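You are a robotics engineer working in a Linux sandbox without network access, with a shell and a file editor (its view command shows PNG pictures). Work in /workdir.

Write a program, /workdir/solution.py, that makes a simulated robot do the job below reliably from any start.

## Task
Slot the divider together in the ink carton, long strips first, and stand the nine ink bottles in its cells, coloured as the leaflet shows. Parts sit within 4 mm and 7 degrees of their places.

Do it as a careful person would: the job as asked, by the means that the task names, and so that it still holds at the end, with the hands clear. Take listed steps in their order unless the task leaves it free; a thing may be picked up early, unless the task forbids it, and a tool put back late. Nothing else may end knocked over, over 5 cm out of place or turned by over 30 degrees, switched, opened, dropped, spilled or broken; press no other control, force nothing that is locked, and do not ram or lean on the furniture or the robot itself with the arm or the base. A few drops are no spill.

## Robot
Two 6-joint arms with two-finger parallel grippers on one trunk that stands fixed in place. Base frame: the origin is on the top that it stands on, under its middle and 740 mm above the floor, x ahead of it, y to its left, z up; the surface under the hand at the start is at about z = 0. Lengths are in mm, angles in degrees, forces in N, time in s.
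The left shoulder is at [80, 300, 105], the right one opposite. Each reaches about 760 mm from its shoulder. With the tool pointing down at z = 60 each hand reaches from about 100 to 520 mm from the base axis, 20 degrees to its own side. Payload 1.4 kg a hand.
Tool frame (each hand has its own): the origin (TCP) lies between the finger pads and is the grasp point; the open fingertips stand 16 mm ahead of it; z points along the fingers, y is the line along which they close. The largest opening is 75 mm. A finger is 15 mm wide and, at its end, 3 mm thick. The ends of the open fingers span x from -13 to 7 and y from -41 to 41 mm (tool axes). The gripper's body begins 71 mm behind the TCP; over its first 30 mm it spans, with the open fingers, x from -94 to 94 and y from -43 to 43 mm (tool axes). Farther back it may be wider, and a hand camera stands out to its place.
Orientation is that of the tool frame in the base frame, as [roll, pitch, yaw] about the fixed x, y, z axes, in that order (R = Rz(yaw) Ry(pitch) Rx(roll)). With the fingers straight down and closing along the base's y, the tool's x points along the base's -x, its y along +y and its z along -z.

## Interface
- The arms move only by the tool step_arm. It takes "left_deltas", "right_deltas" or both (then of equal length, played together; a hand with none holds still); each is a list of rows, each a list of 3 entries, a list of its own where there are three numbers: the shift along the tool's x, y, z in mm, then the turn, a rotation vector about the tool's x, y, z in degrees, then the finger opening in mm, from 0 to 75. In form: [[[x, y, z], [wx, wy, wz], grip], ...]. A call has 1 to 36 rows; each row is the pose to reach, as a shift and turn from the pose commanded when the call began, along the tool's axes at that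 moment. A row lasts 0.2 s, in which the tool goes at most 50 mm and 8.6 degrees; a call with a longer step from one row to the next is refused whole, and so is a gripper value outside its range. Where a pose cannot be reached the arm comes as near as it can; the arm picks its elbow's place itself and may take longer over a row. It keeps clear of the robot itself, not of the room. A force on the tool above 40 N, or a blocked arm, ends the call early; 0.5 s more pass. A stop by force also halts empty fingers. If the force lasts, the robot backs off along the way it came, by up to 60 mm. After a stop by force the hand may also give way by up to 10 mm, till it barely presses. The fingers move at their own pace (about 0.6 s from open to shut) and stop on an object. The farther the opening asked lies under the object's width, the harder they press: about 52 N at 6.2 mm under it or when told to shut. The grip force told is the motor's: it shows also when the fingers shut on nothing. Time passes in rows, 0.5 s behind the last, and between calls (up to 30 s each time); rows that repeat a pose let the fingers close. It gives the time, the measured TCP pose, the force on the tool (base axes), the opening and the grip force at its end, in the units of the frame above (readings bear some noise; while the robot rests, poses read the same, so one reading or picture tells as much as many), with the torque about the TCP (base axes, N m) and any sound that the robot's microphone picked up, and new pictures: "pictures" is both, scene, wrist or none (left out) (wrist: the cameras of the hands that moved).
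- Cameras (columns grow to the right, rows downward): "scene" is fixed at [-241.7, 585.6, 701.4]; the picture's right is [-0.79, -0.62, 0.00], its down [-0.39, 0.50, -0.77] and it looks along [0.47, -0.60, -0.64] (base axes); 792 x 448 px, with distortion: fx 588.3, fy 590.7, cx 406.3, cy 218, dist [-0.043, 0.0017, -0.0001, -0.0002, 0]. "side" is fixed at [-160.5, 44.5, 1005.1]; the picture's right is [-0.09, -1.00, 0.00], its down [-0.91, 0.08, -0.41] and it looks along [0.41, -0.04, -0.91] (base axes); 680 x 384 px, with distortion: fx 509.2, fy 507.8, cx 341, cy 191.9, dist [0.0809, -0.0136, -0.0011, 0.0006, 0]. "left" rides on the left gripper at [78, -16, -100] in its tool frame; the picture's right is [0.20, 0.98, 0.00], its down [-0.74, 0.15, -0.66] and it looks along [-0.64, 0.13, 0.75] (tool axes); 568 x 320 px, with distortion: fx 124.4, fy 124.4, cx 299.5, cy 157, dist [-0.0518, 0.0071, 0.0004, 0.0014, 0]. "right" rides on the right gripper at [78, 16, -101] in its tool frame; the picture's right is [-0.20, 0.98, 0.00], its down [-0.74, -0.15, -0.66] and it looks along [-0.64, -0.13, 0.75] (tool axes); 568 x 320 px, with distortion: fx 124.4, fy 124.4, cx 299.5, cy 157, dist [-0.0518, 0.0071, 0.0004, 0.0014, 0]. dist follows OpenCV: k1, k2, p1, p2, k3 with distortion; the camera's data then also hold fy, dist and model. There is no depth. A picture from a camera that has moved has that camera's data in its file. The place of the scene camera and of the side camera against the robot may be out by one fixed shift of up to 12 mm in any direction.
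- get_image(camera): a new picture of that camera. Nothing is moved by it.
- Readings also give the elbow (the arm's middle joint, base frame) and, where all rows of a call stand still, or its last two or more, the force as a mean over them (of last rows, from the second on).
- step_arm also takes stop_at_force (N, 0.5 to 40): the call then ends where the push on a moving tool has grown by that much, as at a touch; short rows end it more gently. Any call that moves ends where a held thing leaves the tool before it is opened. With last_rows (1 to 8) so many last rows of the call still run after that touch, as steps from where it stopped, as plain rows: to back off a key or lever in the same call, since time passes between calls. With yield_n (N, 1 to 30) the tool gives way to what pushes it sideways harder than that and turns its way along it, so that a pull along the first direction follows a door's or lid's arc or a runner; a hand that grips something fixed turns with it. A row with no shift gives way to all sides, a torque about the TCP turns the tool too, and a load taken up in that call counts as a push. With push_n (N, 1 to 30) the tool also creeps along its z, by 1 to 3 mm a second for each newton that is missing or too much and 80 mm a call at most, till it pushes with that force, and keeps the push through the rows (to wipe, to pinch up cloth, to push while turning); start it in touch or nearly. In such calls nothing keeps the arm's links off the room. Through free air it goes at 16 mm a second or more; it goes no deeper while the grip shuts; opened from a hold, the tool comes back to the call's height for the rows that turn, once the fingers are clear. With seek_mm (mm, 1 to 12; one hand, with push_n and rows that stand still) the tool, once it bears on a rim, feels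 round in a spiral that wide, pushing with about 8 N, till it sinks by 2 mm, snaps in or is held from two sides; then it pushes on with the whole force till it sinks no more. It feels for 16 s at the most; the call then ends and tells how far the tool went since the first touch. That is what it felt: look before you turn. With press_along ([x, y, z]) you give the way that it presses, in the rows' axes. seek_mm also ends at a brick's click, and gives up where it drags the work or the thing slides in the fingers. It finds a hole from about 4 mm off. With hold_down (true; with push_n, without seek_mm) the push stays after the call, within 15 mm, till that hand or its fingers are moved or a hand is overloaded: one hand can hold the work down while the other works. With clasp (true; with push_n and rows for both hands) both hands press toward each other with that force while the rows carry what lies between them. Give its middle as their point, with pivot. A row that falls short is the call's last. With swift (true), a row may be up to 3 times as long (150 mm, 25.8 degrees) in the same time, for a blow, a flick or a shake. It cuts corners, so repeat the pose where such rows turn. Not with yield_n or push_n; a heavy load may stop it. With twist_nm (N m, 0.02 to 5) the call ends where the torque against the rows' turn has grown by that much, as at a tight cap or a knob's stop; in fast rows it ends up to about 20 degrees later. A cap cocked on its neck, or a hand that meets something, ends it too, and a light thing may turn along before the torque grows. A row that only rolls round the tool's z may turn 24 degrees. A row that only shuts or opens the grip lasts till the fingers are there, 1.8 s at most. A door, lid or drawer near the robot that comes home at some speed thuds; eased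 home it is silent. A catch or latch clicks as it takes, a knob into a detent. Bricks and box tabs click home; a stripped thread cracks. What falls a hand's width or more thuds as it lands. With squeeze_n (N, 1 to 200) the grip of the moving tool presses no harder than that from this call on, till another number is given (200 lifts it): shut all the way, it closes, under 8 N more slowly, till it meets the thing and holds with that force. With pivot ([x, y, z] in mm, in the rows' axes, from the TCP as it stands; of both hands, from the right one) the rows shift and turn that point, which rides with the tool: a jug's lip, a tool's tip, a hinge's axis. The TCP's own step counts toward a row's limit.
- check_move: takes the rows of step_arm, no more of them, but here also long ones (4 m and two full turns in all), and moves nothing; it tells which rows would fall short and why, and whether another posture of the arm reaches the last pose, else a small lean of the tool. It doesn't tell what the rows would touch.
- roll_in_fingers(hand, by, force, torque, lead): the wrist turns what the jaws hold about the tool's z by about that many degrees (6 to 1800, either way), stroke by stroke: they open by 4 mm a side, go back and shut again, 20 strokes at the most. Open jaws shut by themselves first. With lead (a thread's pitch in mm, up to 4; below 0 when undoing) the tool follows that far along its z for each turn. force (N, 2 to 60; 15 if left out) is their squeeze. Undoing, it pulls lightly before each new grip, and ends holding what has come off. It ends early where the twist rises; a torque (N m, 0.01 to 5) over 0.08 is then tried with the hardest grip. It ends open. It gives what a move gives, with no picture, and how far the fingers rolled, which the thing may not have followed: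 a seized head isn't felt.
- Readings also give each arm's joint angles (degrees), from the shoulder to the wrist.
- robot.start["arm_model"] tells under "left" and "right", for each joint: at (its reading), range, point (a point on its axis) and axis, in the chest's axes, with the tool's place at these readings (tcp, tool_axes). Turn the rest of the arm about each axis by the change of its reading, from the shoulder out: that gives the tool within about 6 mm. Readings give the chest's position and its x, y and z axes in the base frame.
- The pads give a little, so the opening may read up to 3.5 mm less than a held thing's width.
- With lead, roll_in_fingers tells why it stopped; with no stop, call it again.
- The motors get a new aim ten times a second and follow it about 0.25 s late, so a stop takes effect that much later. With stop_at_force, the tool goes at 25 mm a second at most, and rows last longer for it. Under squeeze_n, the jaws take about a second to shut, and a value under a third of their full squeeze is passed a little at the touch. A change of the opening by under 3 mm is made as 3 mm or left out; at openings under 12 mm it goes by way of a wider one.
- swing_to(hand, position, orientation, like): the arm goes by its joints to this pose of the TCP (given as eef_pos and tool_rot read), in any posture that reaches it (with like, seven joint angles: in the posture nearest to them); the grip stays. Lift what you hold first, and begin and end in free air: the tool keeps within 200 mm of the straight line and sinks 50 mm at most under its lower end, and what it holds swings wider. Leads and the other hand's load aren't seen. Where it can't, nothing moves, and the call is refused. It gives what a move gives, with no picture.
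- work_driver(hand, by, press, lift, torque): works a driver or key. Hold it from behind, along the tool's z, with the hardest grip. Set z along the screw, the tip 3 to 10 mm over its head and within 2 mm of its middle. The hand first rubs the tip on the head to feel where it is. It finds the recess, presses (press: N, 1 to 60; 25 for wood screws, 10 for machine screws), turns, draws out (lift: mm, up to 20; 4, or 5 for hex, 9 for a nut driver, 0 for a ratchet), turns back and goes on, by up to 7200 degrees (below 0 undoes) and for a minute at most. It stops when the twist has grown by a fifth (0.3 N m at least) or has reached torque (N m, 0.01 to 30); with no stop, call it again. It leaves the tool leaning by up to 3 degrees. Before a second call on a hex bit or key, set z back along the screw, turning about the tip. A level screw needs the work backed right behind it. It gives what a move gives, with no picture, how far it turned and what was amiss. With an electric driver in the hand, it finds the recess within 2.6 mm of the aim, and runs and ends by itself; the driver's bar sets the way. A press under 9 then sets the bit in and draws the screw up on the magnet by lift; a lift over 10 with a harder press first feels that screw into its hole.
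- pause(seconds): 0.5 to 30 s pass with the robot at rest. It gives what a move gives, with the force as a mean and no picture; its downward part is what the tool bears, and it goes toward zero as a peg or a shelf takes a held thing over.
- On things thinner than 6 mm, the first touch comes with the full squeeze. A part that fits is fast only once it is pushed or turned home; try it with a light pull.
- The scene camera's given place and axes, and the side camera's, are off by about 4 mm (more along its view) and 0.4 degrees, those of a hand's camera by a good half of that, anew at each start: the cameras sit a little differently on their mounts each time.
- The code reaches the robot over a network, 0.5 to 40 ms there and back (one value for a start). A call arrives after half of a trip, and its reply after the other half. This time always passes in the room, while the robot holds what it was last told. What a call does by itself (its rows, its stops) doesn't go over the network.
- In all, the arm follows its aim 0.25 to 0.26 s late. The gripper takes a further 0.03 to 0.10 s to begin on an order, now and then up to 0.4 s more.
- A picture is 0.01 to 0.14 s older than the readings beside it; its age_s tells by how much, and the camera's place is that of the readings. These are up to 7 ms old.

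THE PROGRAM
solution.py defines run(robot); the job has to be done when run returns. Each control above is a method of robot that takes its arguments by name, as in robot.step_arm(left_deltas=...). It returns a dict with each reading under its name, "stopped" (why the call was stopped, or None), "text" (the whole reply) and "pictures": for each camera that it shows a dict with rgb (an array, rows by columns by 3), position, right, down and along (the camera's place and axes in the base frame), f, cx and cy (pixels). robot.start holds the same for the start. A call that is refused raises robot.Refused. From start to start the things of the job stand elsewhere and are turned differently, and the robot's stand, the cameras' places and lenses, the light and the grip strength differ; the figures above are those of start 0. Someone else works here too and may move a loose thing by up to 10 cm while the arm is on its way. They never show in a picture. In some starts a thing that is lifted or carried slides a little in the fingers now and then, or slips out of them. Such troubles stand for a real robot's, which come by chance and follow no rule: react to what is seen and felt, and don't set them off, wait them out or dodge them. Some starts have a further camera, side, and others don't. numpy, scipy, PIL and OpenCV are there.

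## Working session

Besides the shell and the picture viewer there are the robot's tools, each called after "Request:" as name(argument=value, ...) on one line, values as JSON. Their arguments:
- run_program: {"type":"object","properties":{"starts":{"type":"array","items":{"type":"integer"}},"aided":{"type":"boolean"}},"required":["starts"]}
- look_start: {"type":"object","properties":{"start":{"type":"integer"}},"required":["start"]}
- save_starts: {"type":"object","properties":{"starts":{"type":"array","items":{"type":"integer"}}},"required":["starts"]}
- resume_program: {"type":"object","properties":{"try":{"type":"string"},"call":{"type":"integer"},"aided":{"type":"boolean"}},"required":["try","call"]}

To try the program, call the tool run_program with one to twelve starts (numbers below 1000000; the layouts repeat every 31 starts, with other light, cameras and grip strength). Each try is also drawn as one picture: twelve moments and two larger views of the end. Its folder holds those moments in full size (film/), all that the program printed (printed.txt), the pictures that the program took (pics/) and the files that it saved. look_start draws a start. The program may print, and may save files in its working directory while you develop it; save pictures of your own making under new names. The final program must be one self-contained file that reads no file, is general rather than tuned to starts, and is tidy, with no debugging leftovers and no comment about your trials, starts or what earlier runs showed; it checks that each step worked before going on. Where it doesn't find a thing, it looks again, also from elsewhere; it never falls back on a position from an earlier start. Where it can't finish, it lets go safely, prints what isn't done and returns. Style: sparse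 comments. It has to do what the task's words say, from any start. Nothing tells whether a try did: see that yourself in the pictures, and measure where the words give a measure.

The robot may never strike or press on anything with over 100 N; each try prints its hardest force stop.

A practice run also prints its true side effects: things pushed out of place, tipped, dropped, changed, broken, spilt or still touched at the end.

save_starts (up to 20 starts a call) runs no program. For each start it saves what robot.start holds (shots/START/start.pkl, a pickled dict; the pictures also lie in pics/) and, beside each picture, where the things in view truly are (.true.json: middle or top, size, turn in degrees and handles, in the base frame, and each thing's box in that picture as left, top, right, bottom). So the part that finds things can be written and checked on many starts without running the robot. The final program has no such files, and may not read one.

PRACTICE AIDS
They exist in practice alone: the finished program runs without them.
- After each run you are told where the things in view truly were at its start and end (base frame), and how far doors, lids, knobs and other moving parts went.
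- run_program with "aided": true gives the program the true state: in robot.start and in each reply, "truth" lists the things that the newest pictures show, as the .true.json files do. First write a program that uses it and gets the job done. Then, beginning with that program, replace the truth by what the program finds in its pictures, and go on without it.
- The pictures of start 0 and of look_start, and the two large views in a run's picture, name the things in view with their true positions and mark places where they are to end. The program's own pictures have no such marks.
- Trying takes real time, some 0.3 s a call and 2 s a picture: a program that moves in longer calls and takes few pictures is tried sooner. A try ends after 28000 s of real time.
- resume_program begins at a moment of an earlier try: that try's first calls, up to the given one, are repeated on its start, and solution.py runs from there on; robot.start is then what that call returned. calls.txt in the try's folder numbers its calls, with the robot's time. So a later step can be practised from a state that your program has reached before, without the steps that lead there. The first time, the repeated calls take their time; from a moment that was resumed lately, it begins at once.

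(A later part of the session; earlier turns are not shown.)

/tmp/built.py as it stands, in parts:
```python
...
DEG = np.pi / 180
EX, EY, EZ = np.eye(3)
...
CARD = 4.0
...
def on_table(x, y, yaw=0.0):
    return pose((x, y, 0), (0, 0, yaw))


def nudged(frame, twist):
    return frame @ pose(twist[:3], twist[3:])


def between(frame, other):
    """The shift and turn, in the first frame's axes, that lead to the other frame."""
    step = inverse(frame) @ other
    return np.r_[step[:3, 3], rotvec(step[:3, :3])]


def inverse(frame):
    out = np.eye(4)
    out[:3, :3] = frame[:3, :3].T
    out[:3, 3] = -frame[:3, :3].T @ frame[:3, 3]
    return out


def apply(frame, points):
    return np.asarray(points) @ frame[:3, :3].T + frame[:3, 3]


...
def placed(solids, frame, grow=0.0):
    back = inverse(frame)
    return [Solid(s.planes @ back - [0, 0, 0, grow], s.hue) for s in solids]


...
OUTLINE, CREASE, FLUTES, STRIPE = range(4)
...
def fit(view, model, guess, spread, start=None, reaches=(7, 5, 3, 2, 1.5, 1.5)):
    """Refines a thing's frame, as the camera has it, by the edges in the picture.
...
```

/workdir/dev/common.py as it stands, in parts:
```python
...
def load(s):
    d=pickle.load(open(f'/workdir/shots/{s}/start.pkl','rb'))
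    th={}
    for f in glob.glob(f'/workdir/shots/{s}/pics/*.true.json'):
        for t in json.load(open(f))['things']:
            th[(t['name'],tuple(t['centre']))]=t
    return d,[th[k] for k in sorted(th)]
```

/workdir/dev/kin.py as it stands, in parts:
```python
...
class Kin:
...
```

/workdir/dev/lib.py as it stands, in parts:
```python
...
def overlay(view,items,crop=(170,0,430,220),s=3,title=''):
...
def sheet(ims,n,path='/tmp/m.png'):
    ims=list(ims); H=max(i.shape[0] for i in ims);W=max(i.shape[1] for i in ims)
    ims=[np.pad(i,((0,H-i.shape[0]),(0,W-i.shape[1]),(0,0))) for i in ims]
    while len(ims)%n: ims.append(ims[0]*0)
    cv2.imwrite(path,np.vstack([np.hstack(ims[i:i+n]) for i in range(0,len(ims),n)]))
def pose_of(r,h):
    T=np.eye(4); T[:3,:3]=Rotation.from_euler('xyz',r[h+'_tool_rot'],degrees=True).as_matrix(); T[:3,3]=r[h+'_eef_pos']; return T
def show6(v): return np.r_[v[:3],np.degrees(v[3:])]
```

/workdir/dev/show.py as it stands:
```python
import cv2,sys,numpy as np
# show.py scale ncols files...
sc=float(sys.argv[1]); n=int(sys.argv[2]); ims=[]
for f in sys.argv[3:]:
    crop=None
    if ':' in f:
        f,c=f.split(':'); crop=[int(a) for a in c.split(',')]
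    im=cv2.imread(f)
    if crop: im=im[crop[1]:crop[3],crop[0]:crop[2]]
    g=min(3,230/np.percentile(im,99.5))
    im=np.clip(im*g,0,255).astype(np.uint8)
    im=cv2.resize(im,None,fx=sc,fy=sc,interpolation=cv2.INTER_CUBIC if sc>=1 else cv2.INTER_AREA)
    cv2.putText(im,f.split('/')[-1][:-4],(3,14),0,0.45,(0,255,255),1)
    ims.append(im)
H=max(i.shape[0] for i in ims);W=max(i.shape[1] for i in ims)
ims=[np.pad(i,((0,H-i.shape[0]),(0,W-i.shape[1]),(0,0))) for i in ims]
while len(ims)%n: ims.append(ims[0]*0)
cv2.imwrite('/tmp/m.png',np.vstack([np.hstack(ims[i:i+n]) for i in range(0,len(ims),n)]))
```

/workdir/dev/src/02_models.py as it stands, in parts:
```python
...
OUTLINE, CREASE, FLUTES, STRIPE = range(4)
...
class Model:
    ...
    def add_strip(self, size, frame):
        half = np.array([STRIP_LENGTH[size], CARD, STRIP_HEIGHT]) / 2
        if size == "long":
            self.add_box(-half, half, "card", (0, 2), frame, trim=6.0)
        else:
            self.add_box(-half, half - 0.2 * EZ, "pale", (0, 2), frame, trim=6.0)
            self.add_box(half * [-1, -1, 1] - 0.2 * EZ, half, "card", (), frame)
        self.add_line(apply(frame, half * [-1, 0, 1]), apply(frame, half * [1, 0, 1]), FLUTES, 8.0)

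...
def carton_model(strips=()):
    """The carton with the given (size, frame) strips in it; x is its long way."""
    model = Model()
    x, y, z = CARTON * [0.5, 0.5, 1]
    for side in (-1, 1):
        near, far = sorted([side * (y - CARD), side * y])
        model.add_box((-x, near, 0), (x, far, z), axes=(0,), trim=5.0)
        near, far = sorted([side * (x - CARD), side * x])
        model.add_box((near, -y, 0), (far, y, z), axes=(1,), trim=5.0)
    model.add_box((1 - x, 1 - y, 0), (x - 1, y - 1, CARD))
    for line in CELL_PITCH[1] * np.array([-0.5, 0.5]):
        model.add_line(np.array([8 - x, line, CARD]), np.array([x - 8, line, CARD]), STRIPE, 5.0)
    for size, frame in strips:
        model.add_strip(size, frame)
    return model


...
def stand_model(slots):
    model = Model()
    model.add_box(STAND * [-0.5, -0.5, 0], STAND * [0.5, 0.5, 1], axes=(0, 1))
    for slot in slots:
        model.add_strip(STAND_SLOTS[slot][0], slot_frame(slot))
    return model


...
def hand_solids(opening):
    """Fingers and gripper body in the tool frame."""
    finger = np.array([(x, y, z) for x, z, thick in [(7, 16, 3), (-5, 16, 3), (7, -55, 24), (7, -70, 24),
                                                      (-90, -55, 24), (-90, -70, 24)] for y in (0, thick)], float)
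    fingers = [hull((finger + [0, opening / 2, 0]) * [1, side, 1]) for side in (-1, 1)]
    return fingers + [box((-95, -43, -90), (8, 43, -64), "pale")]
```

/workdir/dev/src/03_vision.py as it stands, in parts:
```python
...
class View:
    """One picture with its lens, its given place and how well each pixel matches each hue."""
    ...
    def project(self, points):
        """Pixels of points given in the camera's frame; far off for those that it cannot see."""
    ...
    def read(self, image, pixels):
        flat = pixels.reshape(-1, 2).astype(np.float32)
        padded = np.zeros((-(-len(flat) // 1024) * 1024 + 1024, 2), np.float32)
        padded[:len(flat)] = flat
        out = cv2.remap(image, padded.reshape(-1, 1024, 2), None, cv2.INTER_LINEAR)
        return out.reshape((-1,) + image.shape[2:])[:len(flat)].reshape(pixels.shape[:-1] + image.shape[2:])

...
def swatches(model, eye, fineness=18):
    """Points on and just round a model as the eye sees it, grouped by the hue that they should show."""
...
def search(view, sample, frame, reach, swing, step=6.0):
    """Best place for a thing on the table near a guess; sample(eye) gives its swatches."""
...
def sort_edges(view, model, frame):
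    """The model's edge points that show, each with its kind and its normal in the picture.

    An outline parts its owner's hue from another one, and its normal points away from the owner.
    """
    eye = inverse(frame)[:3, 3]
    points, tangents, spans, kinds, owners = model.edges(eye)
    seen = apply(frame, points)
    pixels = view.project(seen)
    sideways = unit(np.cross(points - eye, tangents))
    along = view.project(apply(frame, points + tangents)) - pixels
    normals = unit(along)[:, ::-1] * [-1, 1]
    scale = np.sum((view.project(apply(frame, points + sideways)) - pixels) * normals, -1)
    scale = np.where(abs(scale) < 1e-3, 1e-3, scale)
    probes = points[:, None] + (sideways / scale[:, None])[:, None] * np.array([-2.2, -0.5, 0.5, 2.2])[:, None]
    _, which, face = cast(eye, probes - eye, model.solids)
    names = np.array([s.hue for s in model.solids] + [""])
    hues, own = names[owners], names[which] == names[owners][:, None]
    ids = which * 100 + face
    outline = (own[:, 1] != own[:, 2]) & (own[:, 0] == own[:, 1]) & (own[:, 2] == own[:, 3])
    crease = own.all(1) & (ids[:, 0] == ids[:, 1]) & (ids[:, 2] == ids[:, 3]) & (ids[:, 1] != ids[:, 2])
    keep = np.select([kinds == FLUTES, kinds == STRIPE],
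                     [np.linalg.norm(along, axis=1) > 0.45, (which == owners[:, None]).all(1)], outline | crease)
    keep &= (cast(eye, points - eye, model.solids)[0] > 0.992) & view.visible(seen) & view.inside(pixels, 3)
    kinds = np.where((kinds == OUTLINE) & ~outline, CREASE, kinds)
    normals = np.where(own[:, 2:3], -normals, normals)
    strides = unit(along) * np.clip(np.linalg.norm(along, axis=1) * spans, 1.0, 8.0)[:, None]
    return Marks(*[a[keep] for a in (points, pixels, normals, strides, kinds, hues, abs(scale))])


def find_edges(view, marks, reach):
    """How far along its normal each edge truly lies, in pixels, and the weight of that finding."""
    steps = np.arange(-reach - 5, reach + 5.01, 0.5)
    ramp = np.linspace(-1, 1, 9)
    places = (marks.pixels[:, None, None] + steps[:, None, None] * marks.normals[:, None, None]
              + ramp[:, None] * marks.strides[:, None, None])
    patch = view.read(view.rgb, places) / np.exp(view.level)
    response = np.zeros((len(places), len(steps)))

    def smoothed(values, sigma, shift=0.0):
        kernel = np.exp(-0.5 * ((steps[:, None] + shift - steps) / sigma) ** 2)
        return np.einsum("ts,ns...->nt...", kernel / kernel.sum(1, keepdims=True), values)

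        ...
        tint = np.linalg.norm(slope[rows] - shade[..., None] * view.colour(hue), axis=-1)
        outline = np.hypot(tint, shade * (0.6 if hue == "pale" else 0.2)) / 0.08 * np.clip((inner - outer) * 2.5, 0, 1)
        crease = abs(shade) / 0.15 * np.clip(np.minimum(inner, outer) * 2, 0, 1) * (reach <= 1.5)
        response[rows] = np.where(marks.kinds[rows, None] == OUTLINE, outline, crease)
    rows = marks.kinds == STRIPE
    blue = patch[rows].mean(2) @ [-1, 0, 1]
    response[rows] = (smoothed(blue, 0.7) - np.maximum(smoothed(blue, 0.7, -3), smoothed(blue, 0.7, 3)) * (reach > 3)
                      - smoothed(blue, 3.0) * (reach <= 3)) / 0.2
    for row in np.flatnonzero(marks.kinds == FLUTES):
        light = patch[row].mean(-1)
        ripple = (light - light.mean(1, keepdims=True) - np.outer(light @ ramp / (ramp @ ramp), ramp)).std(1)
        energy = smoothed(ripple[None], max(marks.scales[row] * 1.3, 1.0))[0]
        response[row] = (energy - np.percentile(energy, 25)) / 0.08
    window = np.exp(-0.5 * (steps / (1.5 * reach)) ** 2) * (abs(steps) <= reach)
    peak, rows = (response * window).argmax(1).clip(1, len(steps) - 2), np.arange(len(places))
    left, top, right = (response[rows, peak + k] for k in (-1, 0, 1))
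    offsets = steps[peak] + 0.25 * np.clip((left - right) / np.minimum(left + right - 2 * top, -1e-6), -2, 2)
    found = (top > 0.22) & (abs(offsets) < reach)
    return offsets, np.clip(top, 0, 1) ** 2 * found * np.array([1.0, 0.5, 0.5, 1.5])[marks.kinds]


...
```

View /tmp/m.png

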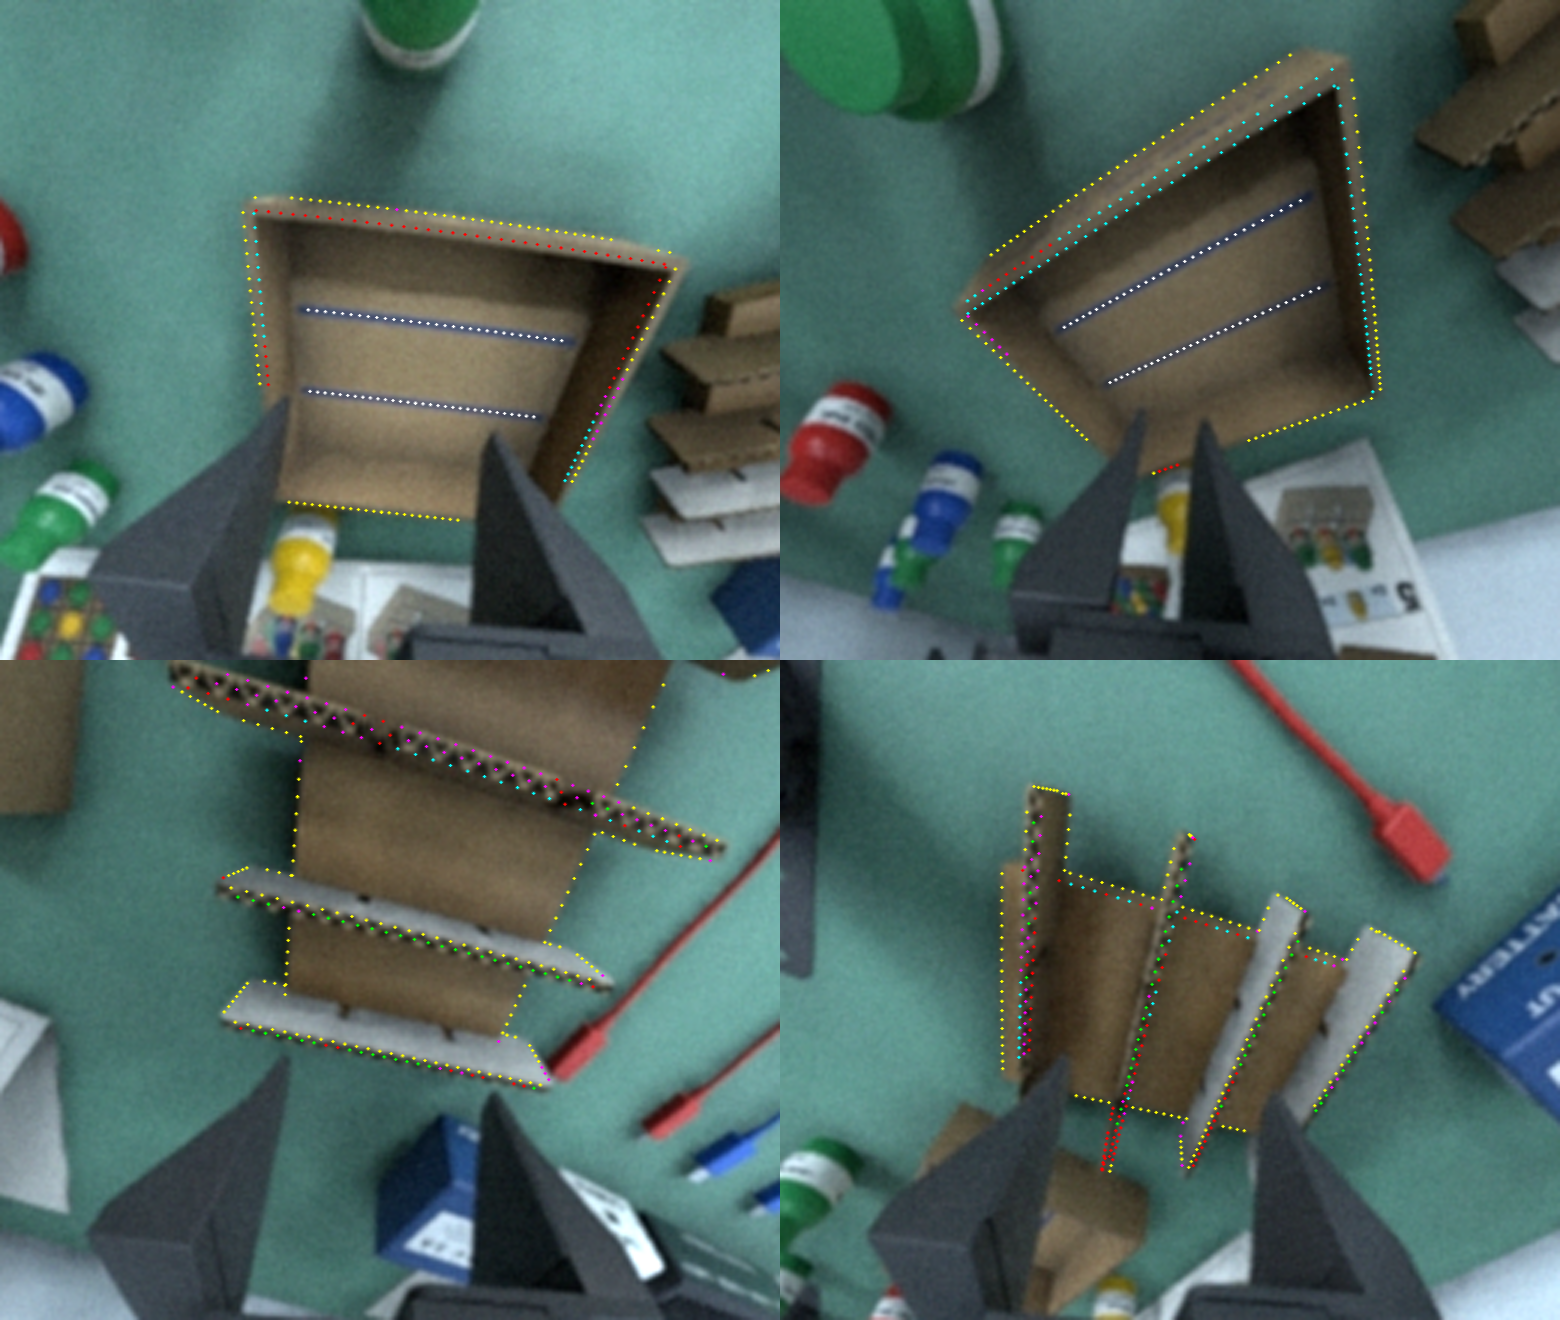

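```bash
cd /workdir/dev; cat > z.py <<'E'
from lib import *
from kin import Kin
import pickle,time
log=pickle.load(open('../runs/006_start0/log.pkl','rb'))
K=Kin(log[0][2],'left'); W=on_table(249,81,-94*DEG); M=carton_model(); ims=[]
names=['outx','outy','inx','iny','top','linez','liney','botx','boty']
def fields(p,k):
    e=lambda a,b: abs(a-b)<0.01
    sx=np.sign(p[:,0])[:,None]*EX; sy=np.sign(p[:,1])[:,None]*EY; top=e(p[:,2],50)[:,None]; bot=e(p[:,2],0)[:,None]; st=(k==STRIPE)[:,None]
    ax,ay=abs(p[:,:1]),abs(p[:,1:2])
    return [sx*e(ax,81.5)*top,sy*e(ay,72.5)*top,sx*e(ax,77.5)*top,sy*e(ay,68.5)*top,EZ*top,EZ*st,sy*st,sx*e(ax,81.5)*bot,sy*e(ay,72.5)*bot]
H=np.zeros((9,9));g=np.zeros(9)
for tag,C,r in log[1:]:
    if tag not in('rnd','hyst'): continue
    v=View(r['pictures']['left']); T=pose_of(r,'left'); X=inverse(T)@v.frame
    v.in_front=placed(hand_solids(r['left_grip_width']),inverse(X),3.0)
    f=fit(v,M,inverse(v.frame)@W,np.diag([3,3,2,.01,.01,.01])**2*.1)
    mk=sort_edges(v,M,f.frame); o,w=find_edges(v,mk,1.5)
    probe = np.diag([0.1] * 3 + [0.001] * 3)
    A=np.stack([np.sum((v.project(apply(nudged(f.frame, d), mk.points)) - mk.pixels)* mk.normals, -1) / d.sum() for d in probe], -1)
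    B=np.stack([np.sum((v.project(apply(f.frame, mk.points+.1*d)) - mk.pixels)* mk.normals, -1) / .1 for d in fields(mk.points,mk.kinds)], -1)
    w=np.sqrt(w); A=A*w[:,None];B=B*w[:,None];o=o*w
    Q=np.eye(len(A))-A@np.linalg.pinv(A)
    H+=B.T@Q@B; g+=B.T@Q@o
    print(f.support.round(2),show6(between(inverse(v.frame)@W,f.frame)),inverse(f.frame)[:3,3])
    ims.append(overlay(v,[(M,f.frame)]))
for fix in (['outx'],['outx','top'],['outx','outy','top']):
    P=np.diag([1e6 if n in fix else 1e-3 for n in names]); print(dict(zip(names,np.linalg.solve(H+P,g).round(2).tolist())), np.sqrt(np.diag(np.linalg.inv(H+P)))*.3)
sheet([ims[0],ims[2],ims[5],ims[13]],2)
E
python3 z.py | tail -14
```

```text
0.94 [ 2.62  2.08  0.89 -0.12  0.01 -0.22] [ 49.75 -83.39 206.74]
1.0 [ 1.66  0.61  0.62 -0.39 -0.09 -0.52] [ -3.99 -55.65 225.81]
1.0 [ 2.12  3.87  1.4  -0.15 -0.15 -0.44] [-47.73 -50.08 215.79]
0.93 [ 1.91  2.1   0.75 -0.19 -0.09 -0.07] [ 42.84 -88.73 197.18]
0.97 [ 0.27  1.12  0.76 -0.4  -0.2  -0.31] [-20.37 -60.04 212.3 ]
0.91 [ 1.67  1.59  1.15 -0.01  0.03 -0.38] [ 63.86 -73.94 213.07]
0.93 [ 2.6   1.62 -0.06  0.02 -0.04 -0.25] [ 24.36 -54.29 226.76]
1.0 [ 1.6   1.71  0.75  0.1  -0.03 -0.14] [ -9.47 -73.81 204.08]
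1.0 [ 1.41  0.45  1.26 -0.14 -0.06 -0.31] [ -8.76 -73.41 193.48]
1.0 [ 1.71  1.82  0.48 -0.41 -0.04 -0.14] [ -8.63 -76.18 203.19]
0.99 [ 1.66  0.78  1.28 -0.1  -0.05 -0.3 ] [ -9.65 -73.74 192.1 ]
{'outx': 0.0, 'outy': 0.31, 'inx': -0.61, 'iny': -0.07, 'top': 1.98, 'linez': 2.9, 'liney': 0.0, 'botx': -0.29, 'boty': -0.31} [0.   0.03 0.02 0.03 0.36 0.36 0.01 0.07 0.04]
{'outx': -0.0, 'outy': 0.3, 'inx': -0.61, 'iny': -0.08, 'top': 0.0, 'linez': 0.95, 'liney': -0.0, 'botx': -0.16, 'boty': -0.19} [0.   0.03 0.02 0.03 0.   0.06 0.01 0.07 0.03]
{'outx': -0.0, 'outy': 0.0, 'inx': -0.6, 'iny': -0.37, 'top': 0.0, 'linez': 0.99, 'liney': -0.06, 'botx': -0.34, 'boty': -0.28} [0.   0.   0.02 0.02 0.   0.06 0.01 0.07 0.03]
```

View /tmp/m.png

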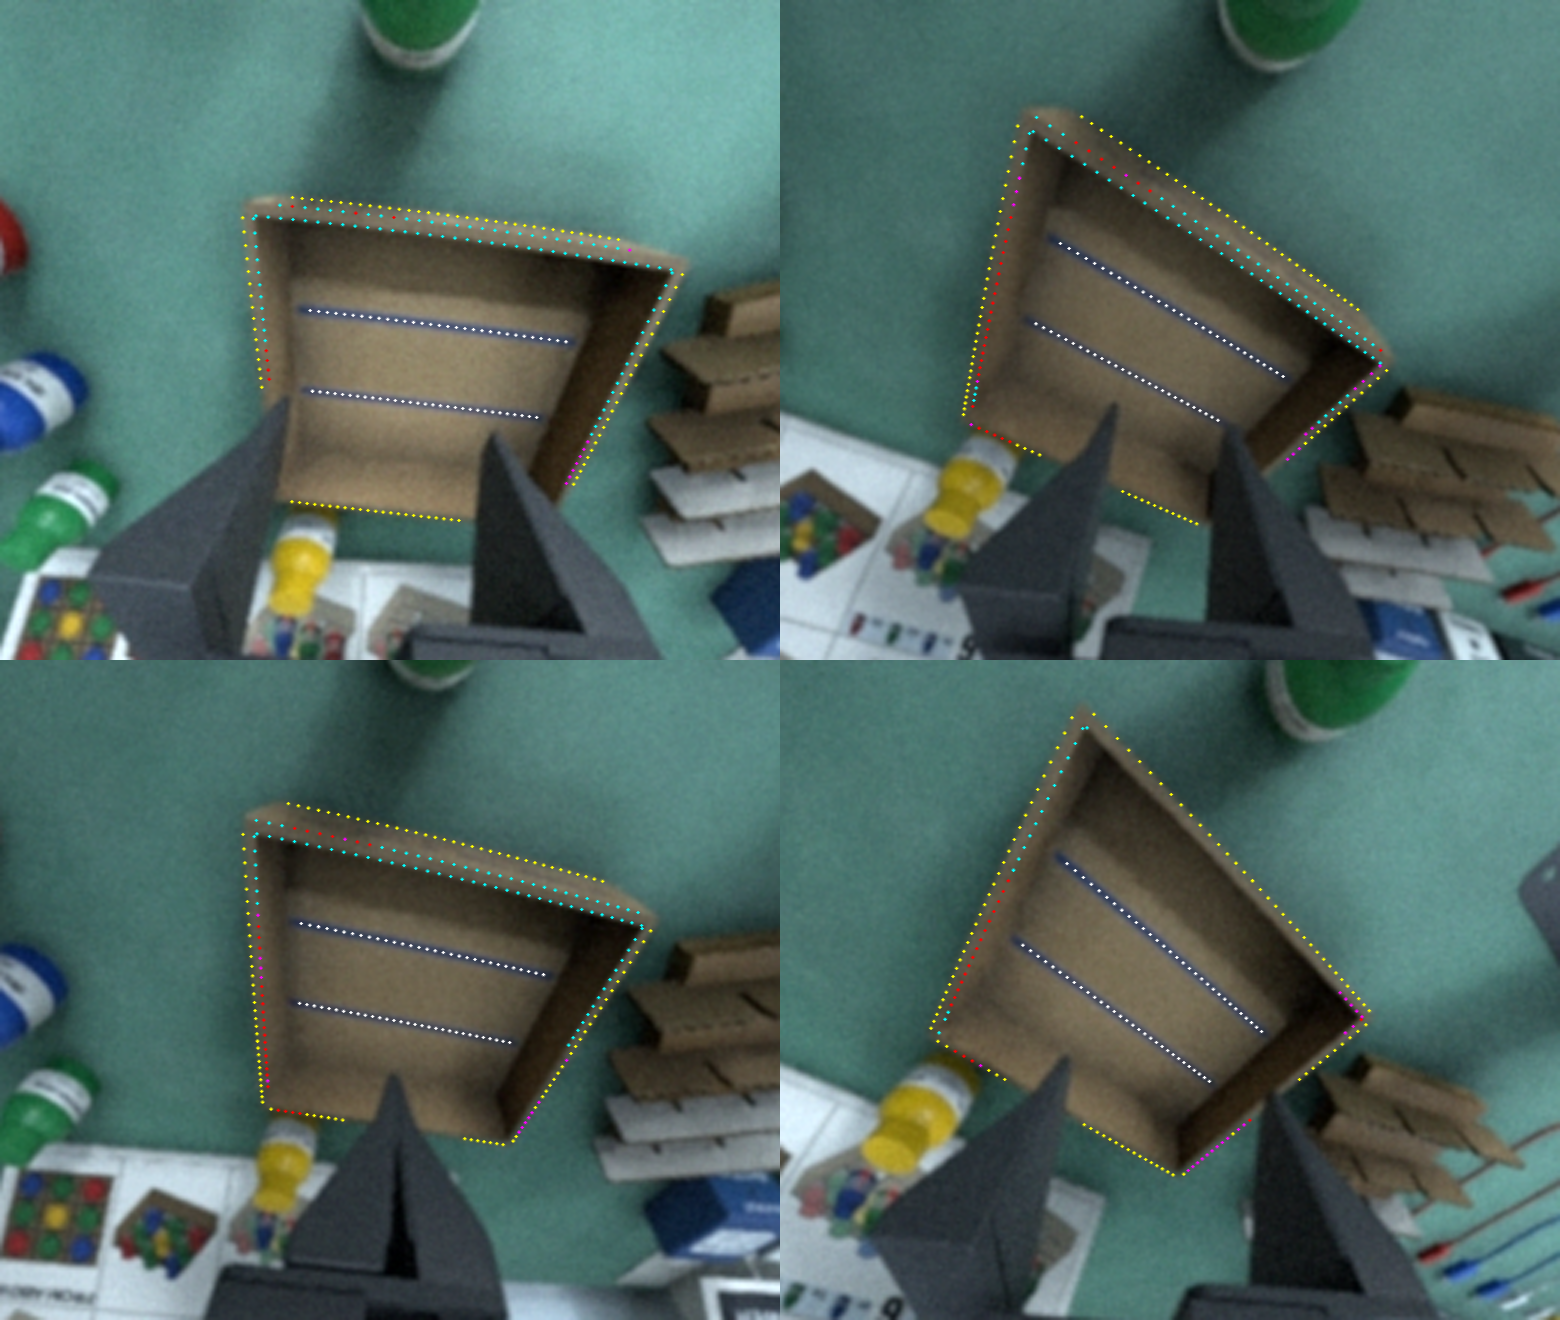

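```bash
cd /workdir/dev; P=../runs/008_start0/pics; python3 show.py 8 3 $P/022_left.png:280,20,345,170 $P/019_left.png:240,20,305,170 $P/019_left.png:330,60,395,210
```

```text
(no output)
```

View /tmp/m.png

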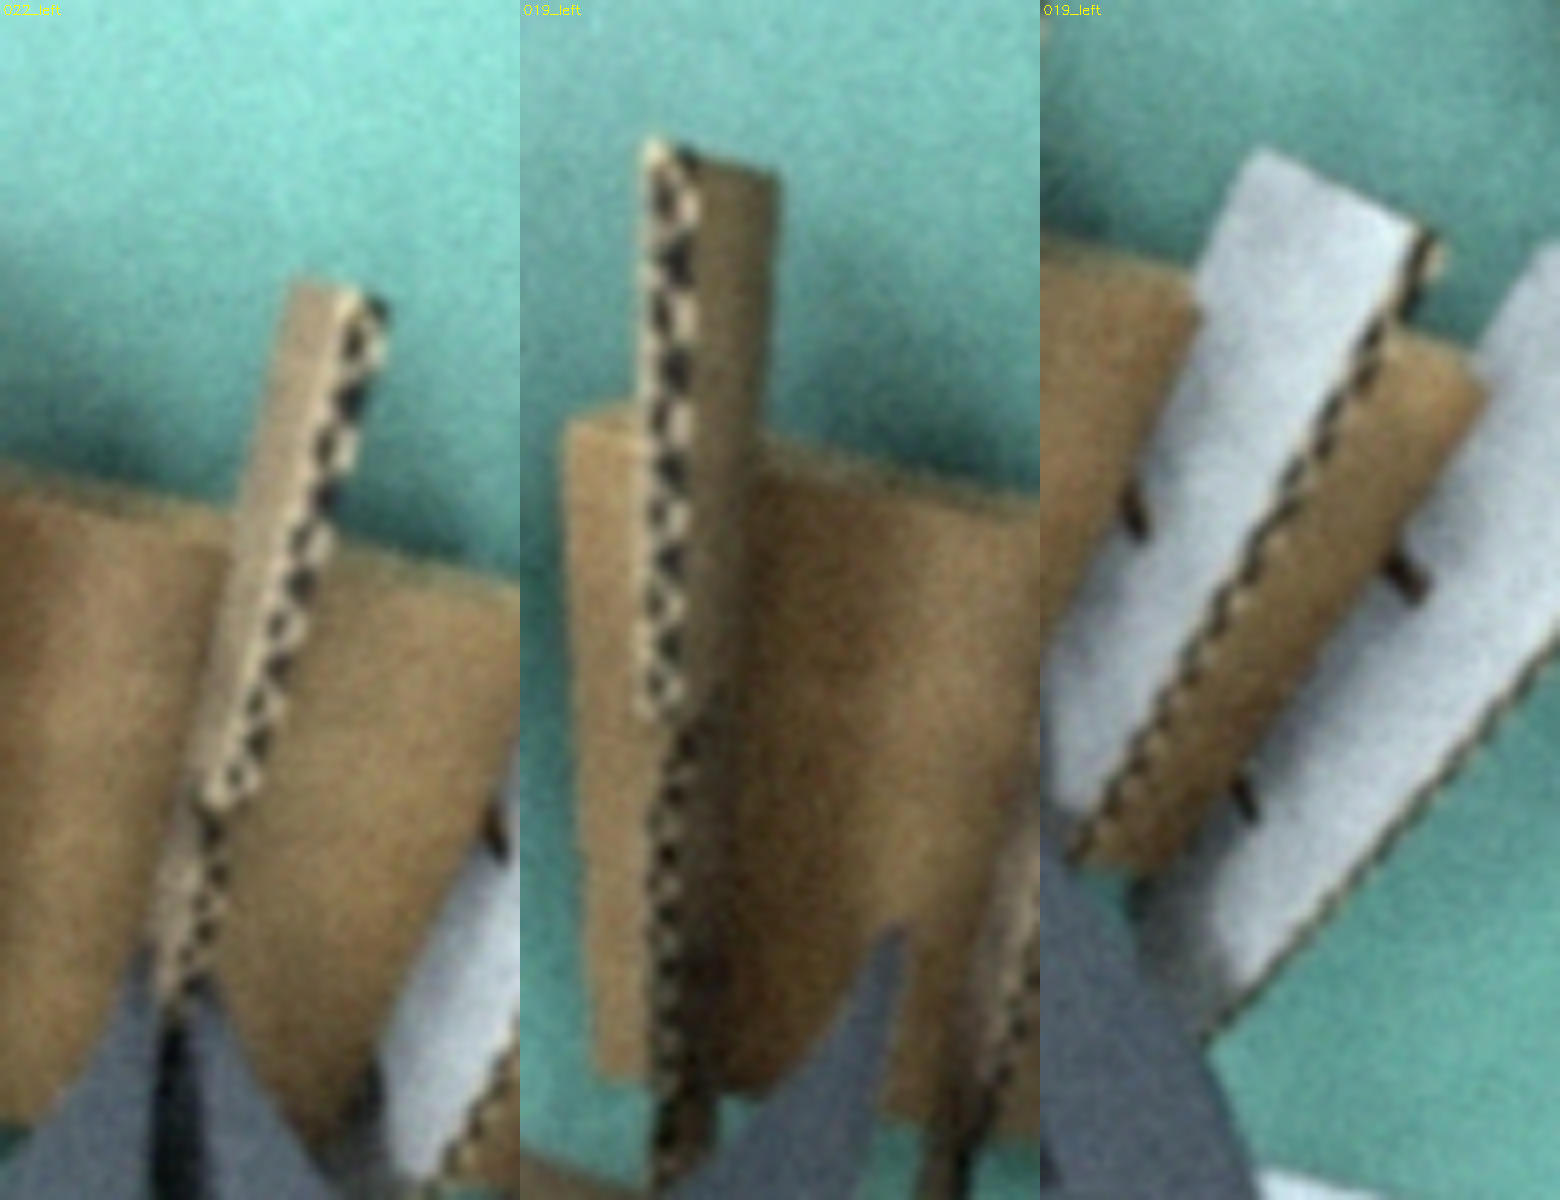

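```bash
cd /workdir/dev; python3 - <<'E'
s=open('src/03_vision.py').read()
a=s.index("    for row in np.flatnonzero(marks.kinds == FLUTES):"); b=s.index("    window = np.exp(-0.5 * (steps / (1.5")
s=s[:a]+'''    for row in np.flatnonzero(marks.kinds == FLUTES):
        light = np.log(patch[row].mean(-1) + 0.25)
        ripple = (light - light @ trend @ trend.T).var(1)
        energy = np.sqrt(smoothed(ripple[None], max(marks.scales[row] * 1.2, 0.8))[0])
        response[row] = (energy - np.percentile(energy, 25)) / 0.07
'''+s[b:]
s=s.replace('''    ramp = np.linspace(-1, 1, 9)
''','''    ramp = np.linspace(-1, 1, 15)
    trend = np.linalg.qr(np.vander(ramp, 3))[0]
''')
s=s.replace("* spans, 1.0, 8.0)","* spans, 1.0, 11.0)")
open('src/03_vision.py','w').write(s)
s=open('src/02_models.py').read()
s=s.replace("np.array([8 - x, line, CARD]), np.array([x - 8, line, CARD])","np.array([8 - x, line, CARD + 0.9]), np.array([x - 8, line, CARD + 0.9])")
s=s.replace("FLUTES, 8.0)","FLUTES, 10.0)")
open('src/02_models.py','w').write(s)
E
cat > z.py <<'E'
from lib import *
from kin import Kin
import pickle,time
log=pickle.load(open('../runs/006_start0/log.pkl','rb'))
K=Kin(log[0][2],'left'); W=on_table(249,81,-94*DEG); M=carton_model(); ims=[]; E=[]
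for tag,C,r in log[1:]:
    if tag not in('rnd','hyst','stand'): continue
    t=time.time()
    v=View(r['pictures']['left']); T=pose_of(r,'left'); X=inverse(T)@v.frame
    v.in_front=placed(hand_solids(r['left_grip_width']),inverse(X),3.0)
    if tag=='stand': W=on_table(268,288,-73*DEG); M=stand_model(range(4))
    G,sc=search(v,lambda e:swatches(M,e),W,24,10*DEG); t1=time.time()
    f=fit(v,M,inverse(v.frame)@G,np.diag([15,15,8,.06,.06,.1])**2)
    e=show6(between(inverse(v.frame)@W,f.frame)); E.append(e)
    mk=sort_edges(v,M,f.frame); o,w=find_edges(v,mk,1.5)
    if tag!='rnd' or len(E)<8: print(tag,'%.2f %.2f %d %.1f %.1f'%(sc,f.support,f.count,t1-t,time.time()-t1),e,[(k,int((mk.kinds==k).sum()),round((w[mk.kinds==k]>0).mean(),2).item(),round(o[(mk.kinds==k)&(w>0)].std(),2).item()) for k in (0,2) if (mk.kinds==k).any()])
    ims.append(overlay(v,[(M,f.frame)]))
E=np.array(E); print(E[:34].mean(0),E[:34].std(0),E[34:].mean(0),E[34:].std(0))
sheet([ims[-9],ims[-4],ims[-7],ims[-3]],2)
E
python3 z.py
```

```text
rnd 0.81 0.96 176 0.1 0.1 [ 5.2   1.08 -0.46  1.58 -0.91 -0.31] [(0, 102, 1.0, 0.37)]
rnd 0.86 0.99 268 0.1 0.1 [ 1.37  3.55  0.22 -0.56 -0.59 -0.16] [(0, 117, 0.99, 0.23)]
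rnd 0.83 0.96 172 0.1 0.1 [ 3.55  2.86 -1.78  1.83  0.23  0.47] [(0, 105, 0.94, 0.33)]
rnd 0.85 1.00 276 0.1 0.1 [ 2.89  1.08  0.83 -0.86 -0.87 -0.71] [(0, 143, 1.0, 0.17)]
rnd 0.83 0.89 216 0.1 0.1 [ 2.21  2.27 -1.19  0.    0.28  0.22] [(0, 113, 0.91, 0.48)]
rnd 0.83 0.97 186 0.1 0.1 [ 4.11  2.97 -1.28  1.49 -0.63 -0.23] [(0, 116, 0.97, 0.35)]
rnd 0.87 0.99 248 0.1 0.1 [ 1.5   1.84  0.35 -0.73 -0.51 -0.27] [(0, 115, 0.99, 0.21)]
hyst 0.84 1.00 235 0.1 0.1 [ 1.81  1.59  0.51  0.01 -0.51 -0.28] [(0, 142, 1.0, 0.32)]
hyst 0.82 1.00 231 0.1 0.1 [ 1.48  0.31  1.02 -0.85 -0.81 -0.52] [(0, 106, 1.0, 0.24)]
hyst 0.83 0.99 242 0.1 0.1 [ 1.91  1.6   0.26 -0.94 -0.63 -0.34] [(0, 109, 1.0, 0.27)]
hyst 0.82 0.99 230 0.1 0.1 [ 1.74  0.64  1.07 -0.76 -0.84 -0.54] [(0, 105, 0.98, 0.19)]
stand 0.85 0.70 247 0.1 0.2 [ 0.19 -1.32 -0.21 -0.15  0.21 -0.85] [(0, 216, 0.97, 0.25), (2, 107, 0.45, 0.7)]
stand 0.83 0.71 285 0.1 0.3 [-0.01  0.85 -1.36 -1.13  0.72 -0.51] [(0, 202, 0.98, 0.47), (2, 105, 0.8, 0.56)]
stand 0.75 0.79 215 0.1 0.2 [-0.82 -0.26 -0.97 -1.23  0.69 -0.55] [(0, 169, 0.98, 0.41), (2, 80, 0.96, 0.3)]
stand 0.80 0.67 233 0.1 0.2 [ 1.25 -0.41 -0.91  0.04  0.31 -0.8 ] [(0, 179, 0.99, 0.27), (2, 97, 0.48, 0.75)]
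stand 0.79 0.60 182 0.1 0.2 [ 2.17 -0.72 -0.89 -0.14 -0.2  -0.84] [(0, 139, 0.96, 0.35), (2, 88, 0.36, 0.63)]
stand 0.76 0.49 132 0.1 0.2 [ 1.39 -1.46 -1.08  0.12  0.64 -0.52] [(0, 90, 0.99, 0.33), (2, 84, 0.21, 0.91)]
stand 0.82 0.77 244 0.1 0.2 [ 0.92  2.31 -1.28 -1.64  0.8  -1.52] [(0, 187, 0.87, 0.4), (2, 85, 0.87, 0.43)]
stand 0.83 0.73 246 0.1 0.2 [-0.23  1.05 -0.4  -0.55  0.59 -0.33] [(0, 212, 0.97, 0.27), (2, 95, 0.58, 0.38)]
stand 0.84 0.74 280 0.1 0.2 [ 0.81 -0.38 -1.59 -1.27  0.54 -0.2 ] [(0, 212, 0.98, 0.45), (2, 97, 0.73, 0.5)]
[ 2.36  1.91 -0.   -0.24 -0.73 -0.35] [1.21 0.88 1.12 0.88 0.54 0.26] [ 0.63 -0.04 -0.97 -0.66  0.48 -0.68] [0.88 1.15 0.42 0.63 0.3  0.36]
```

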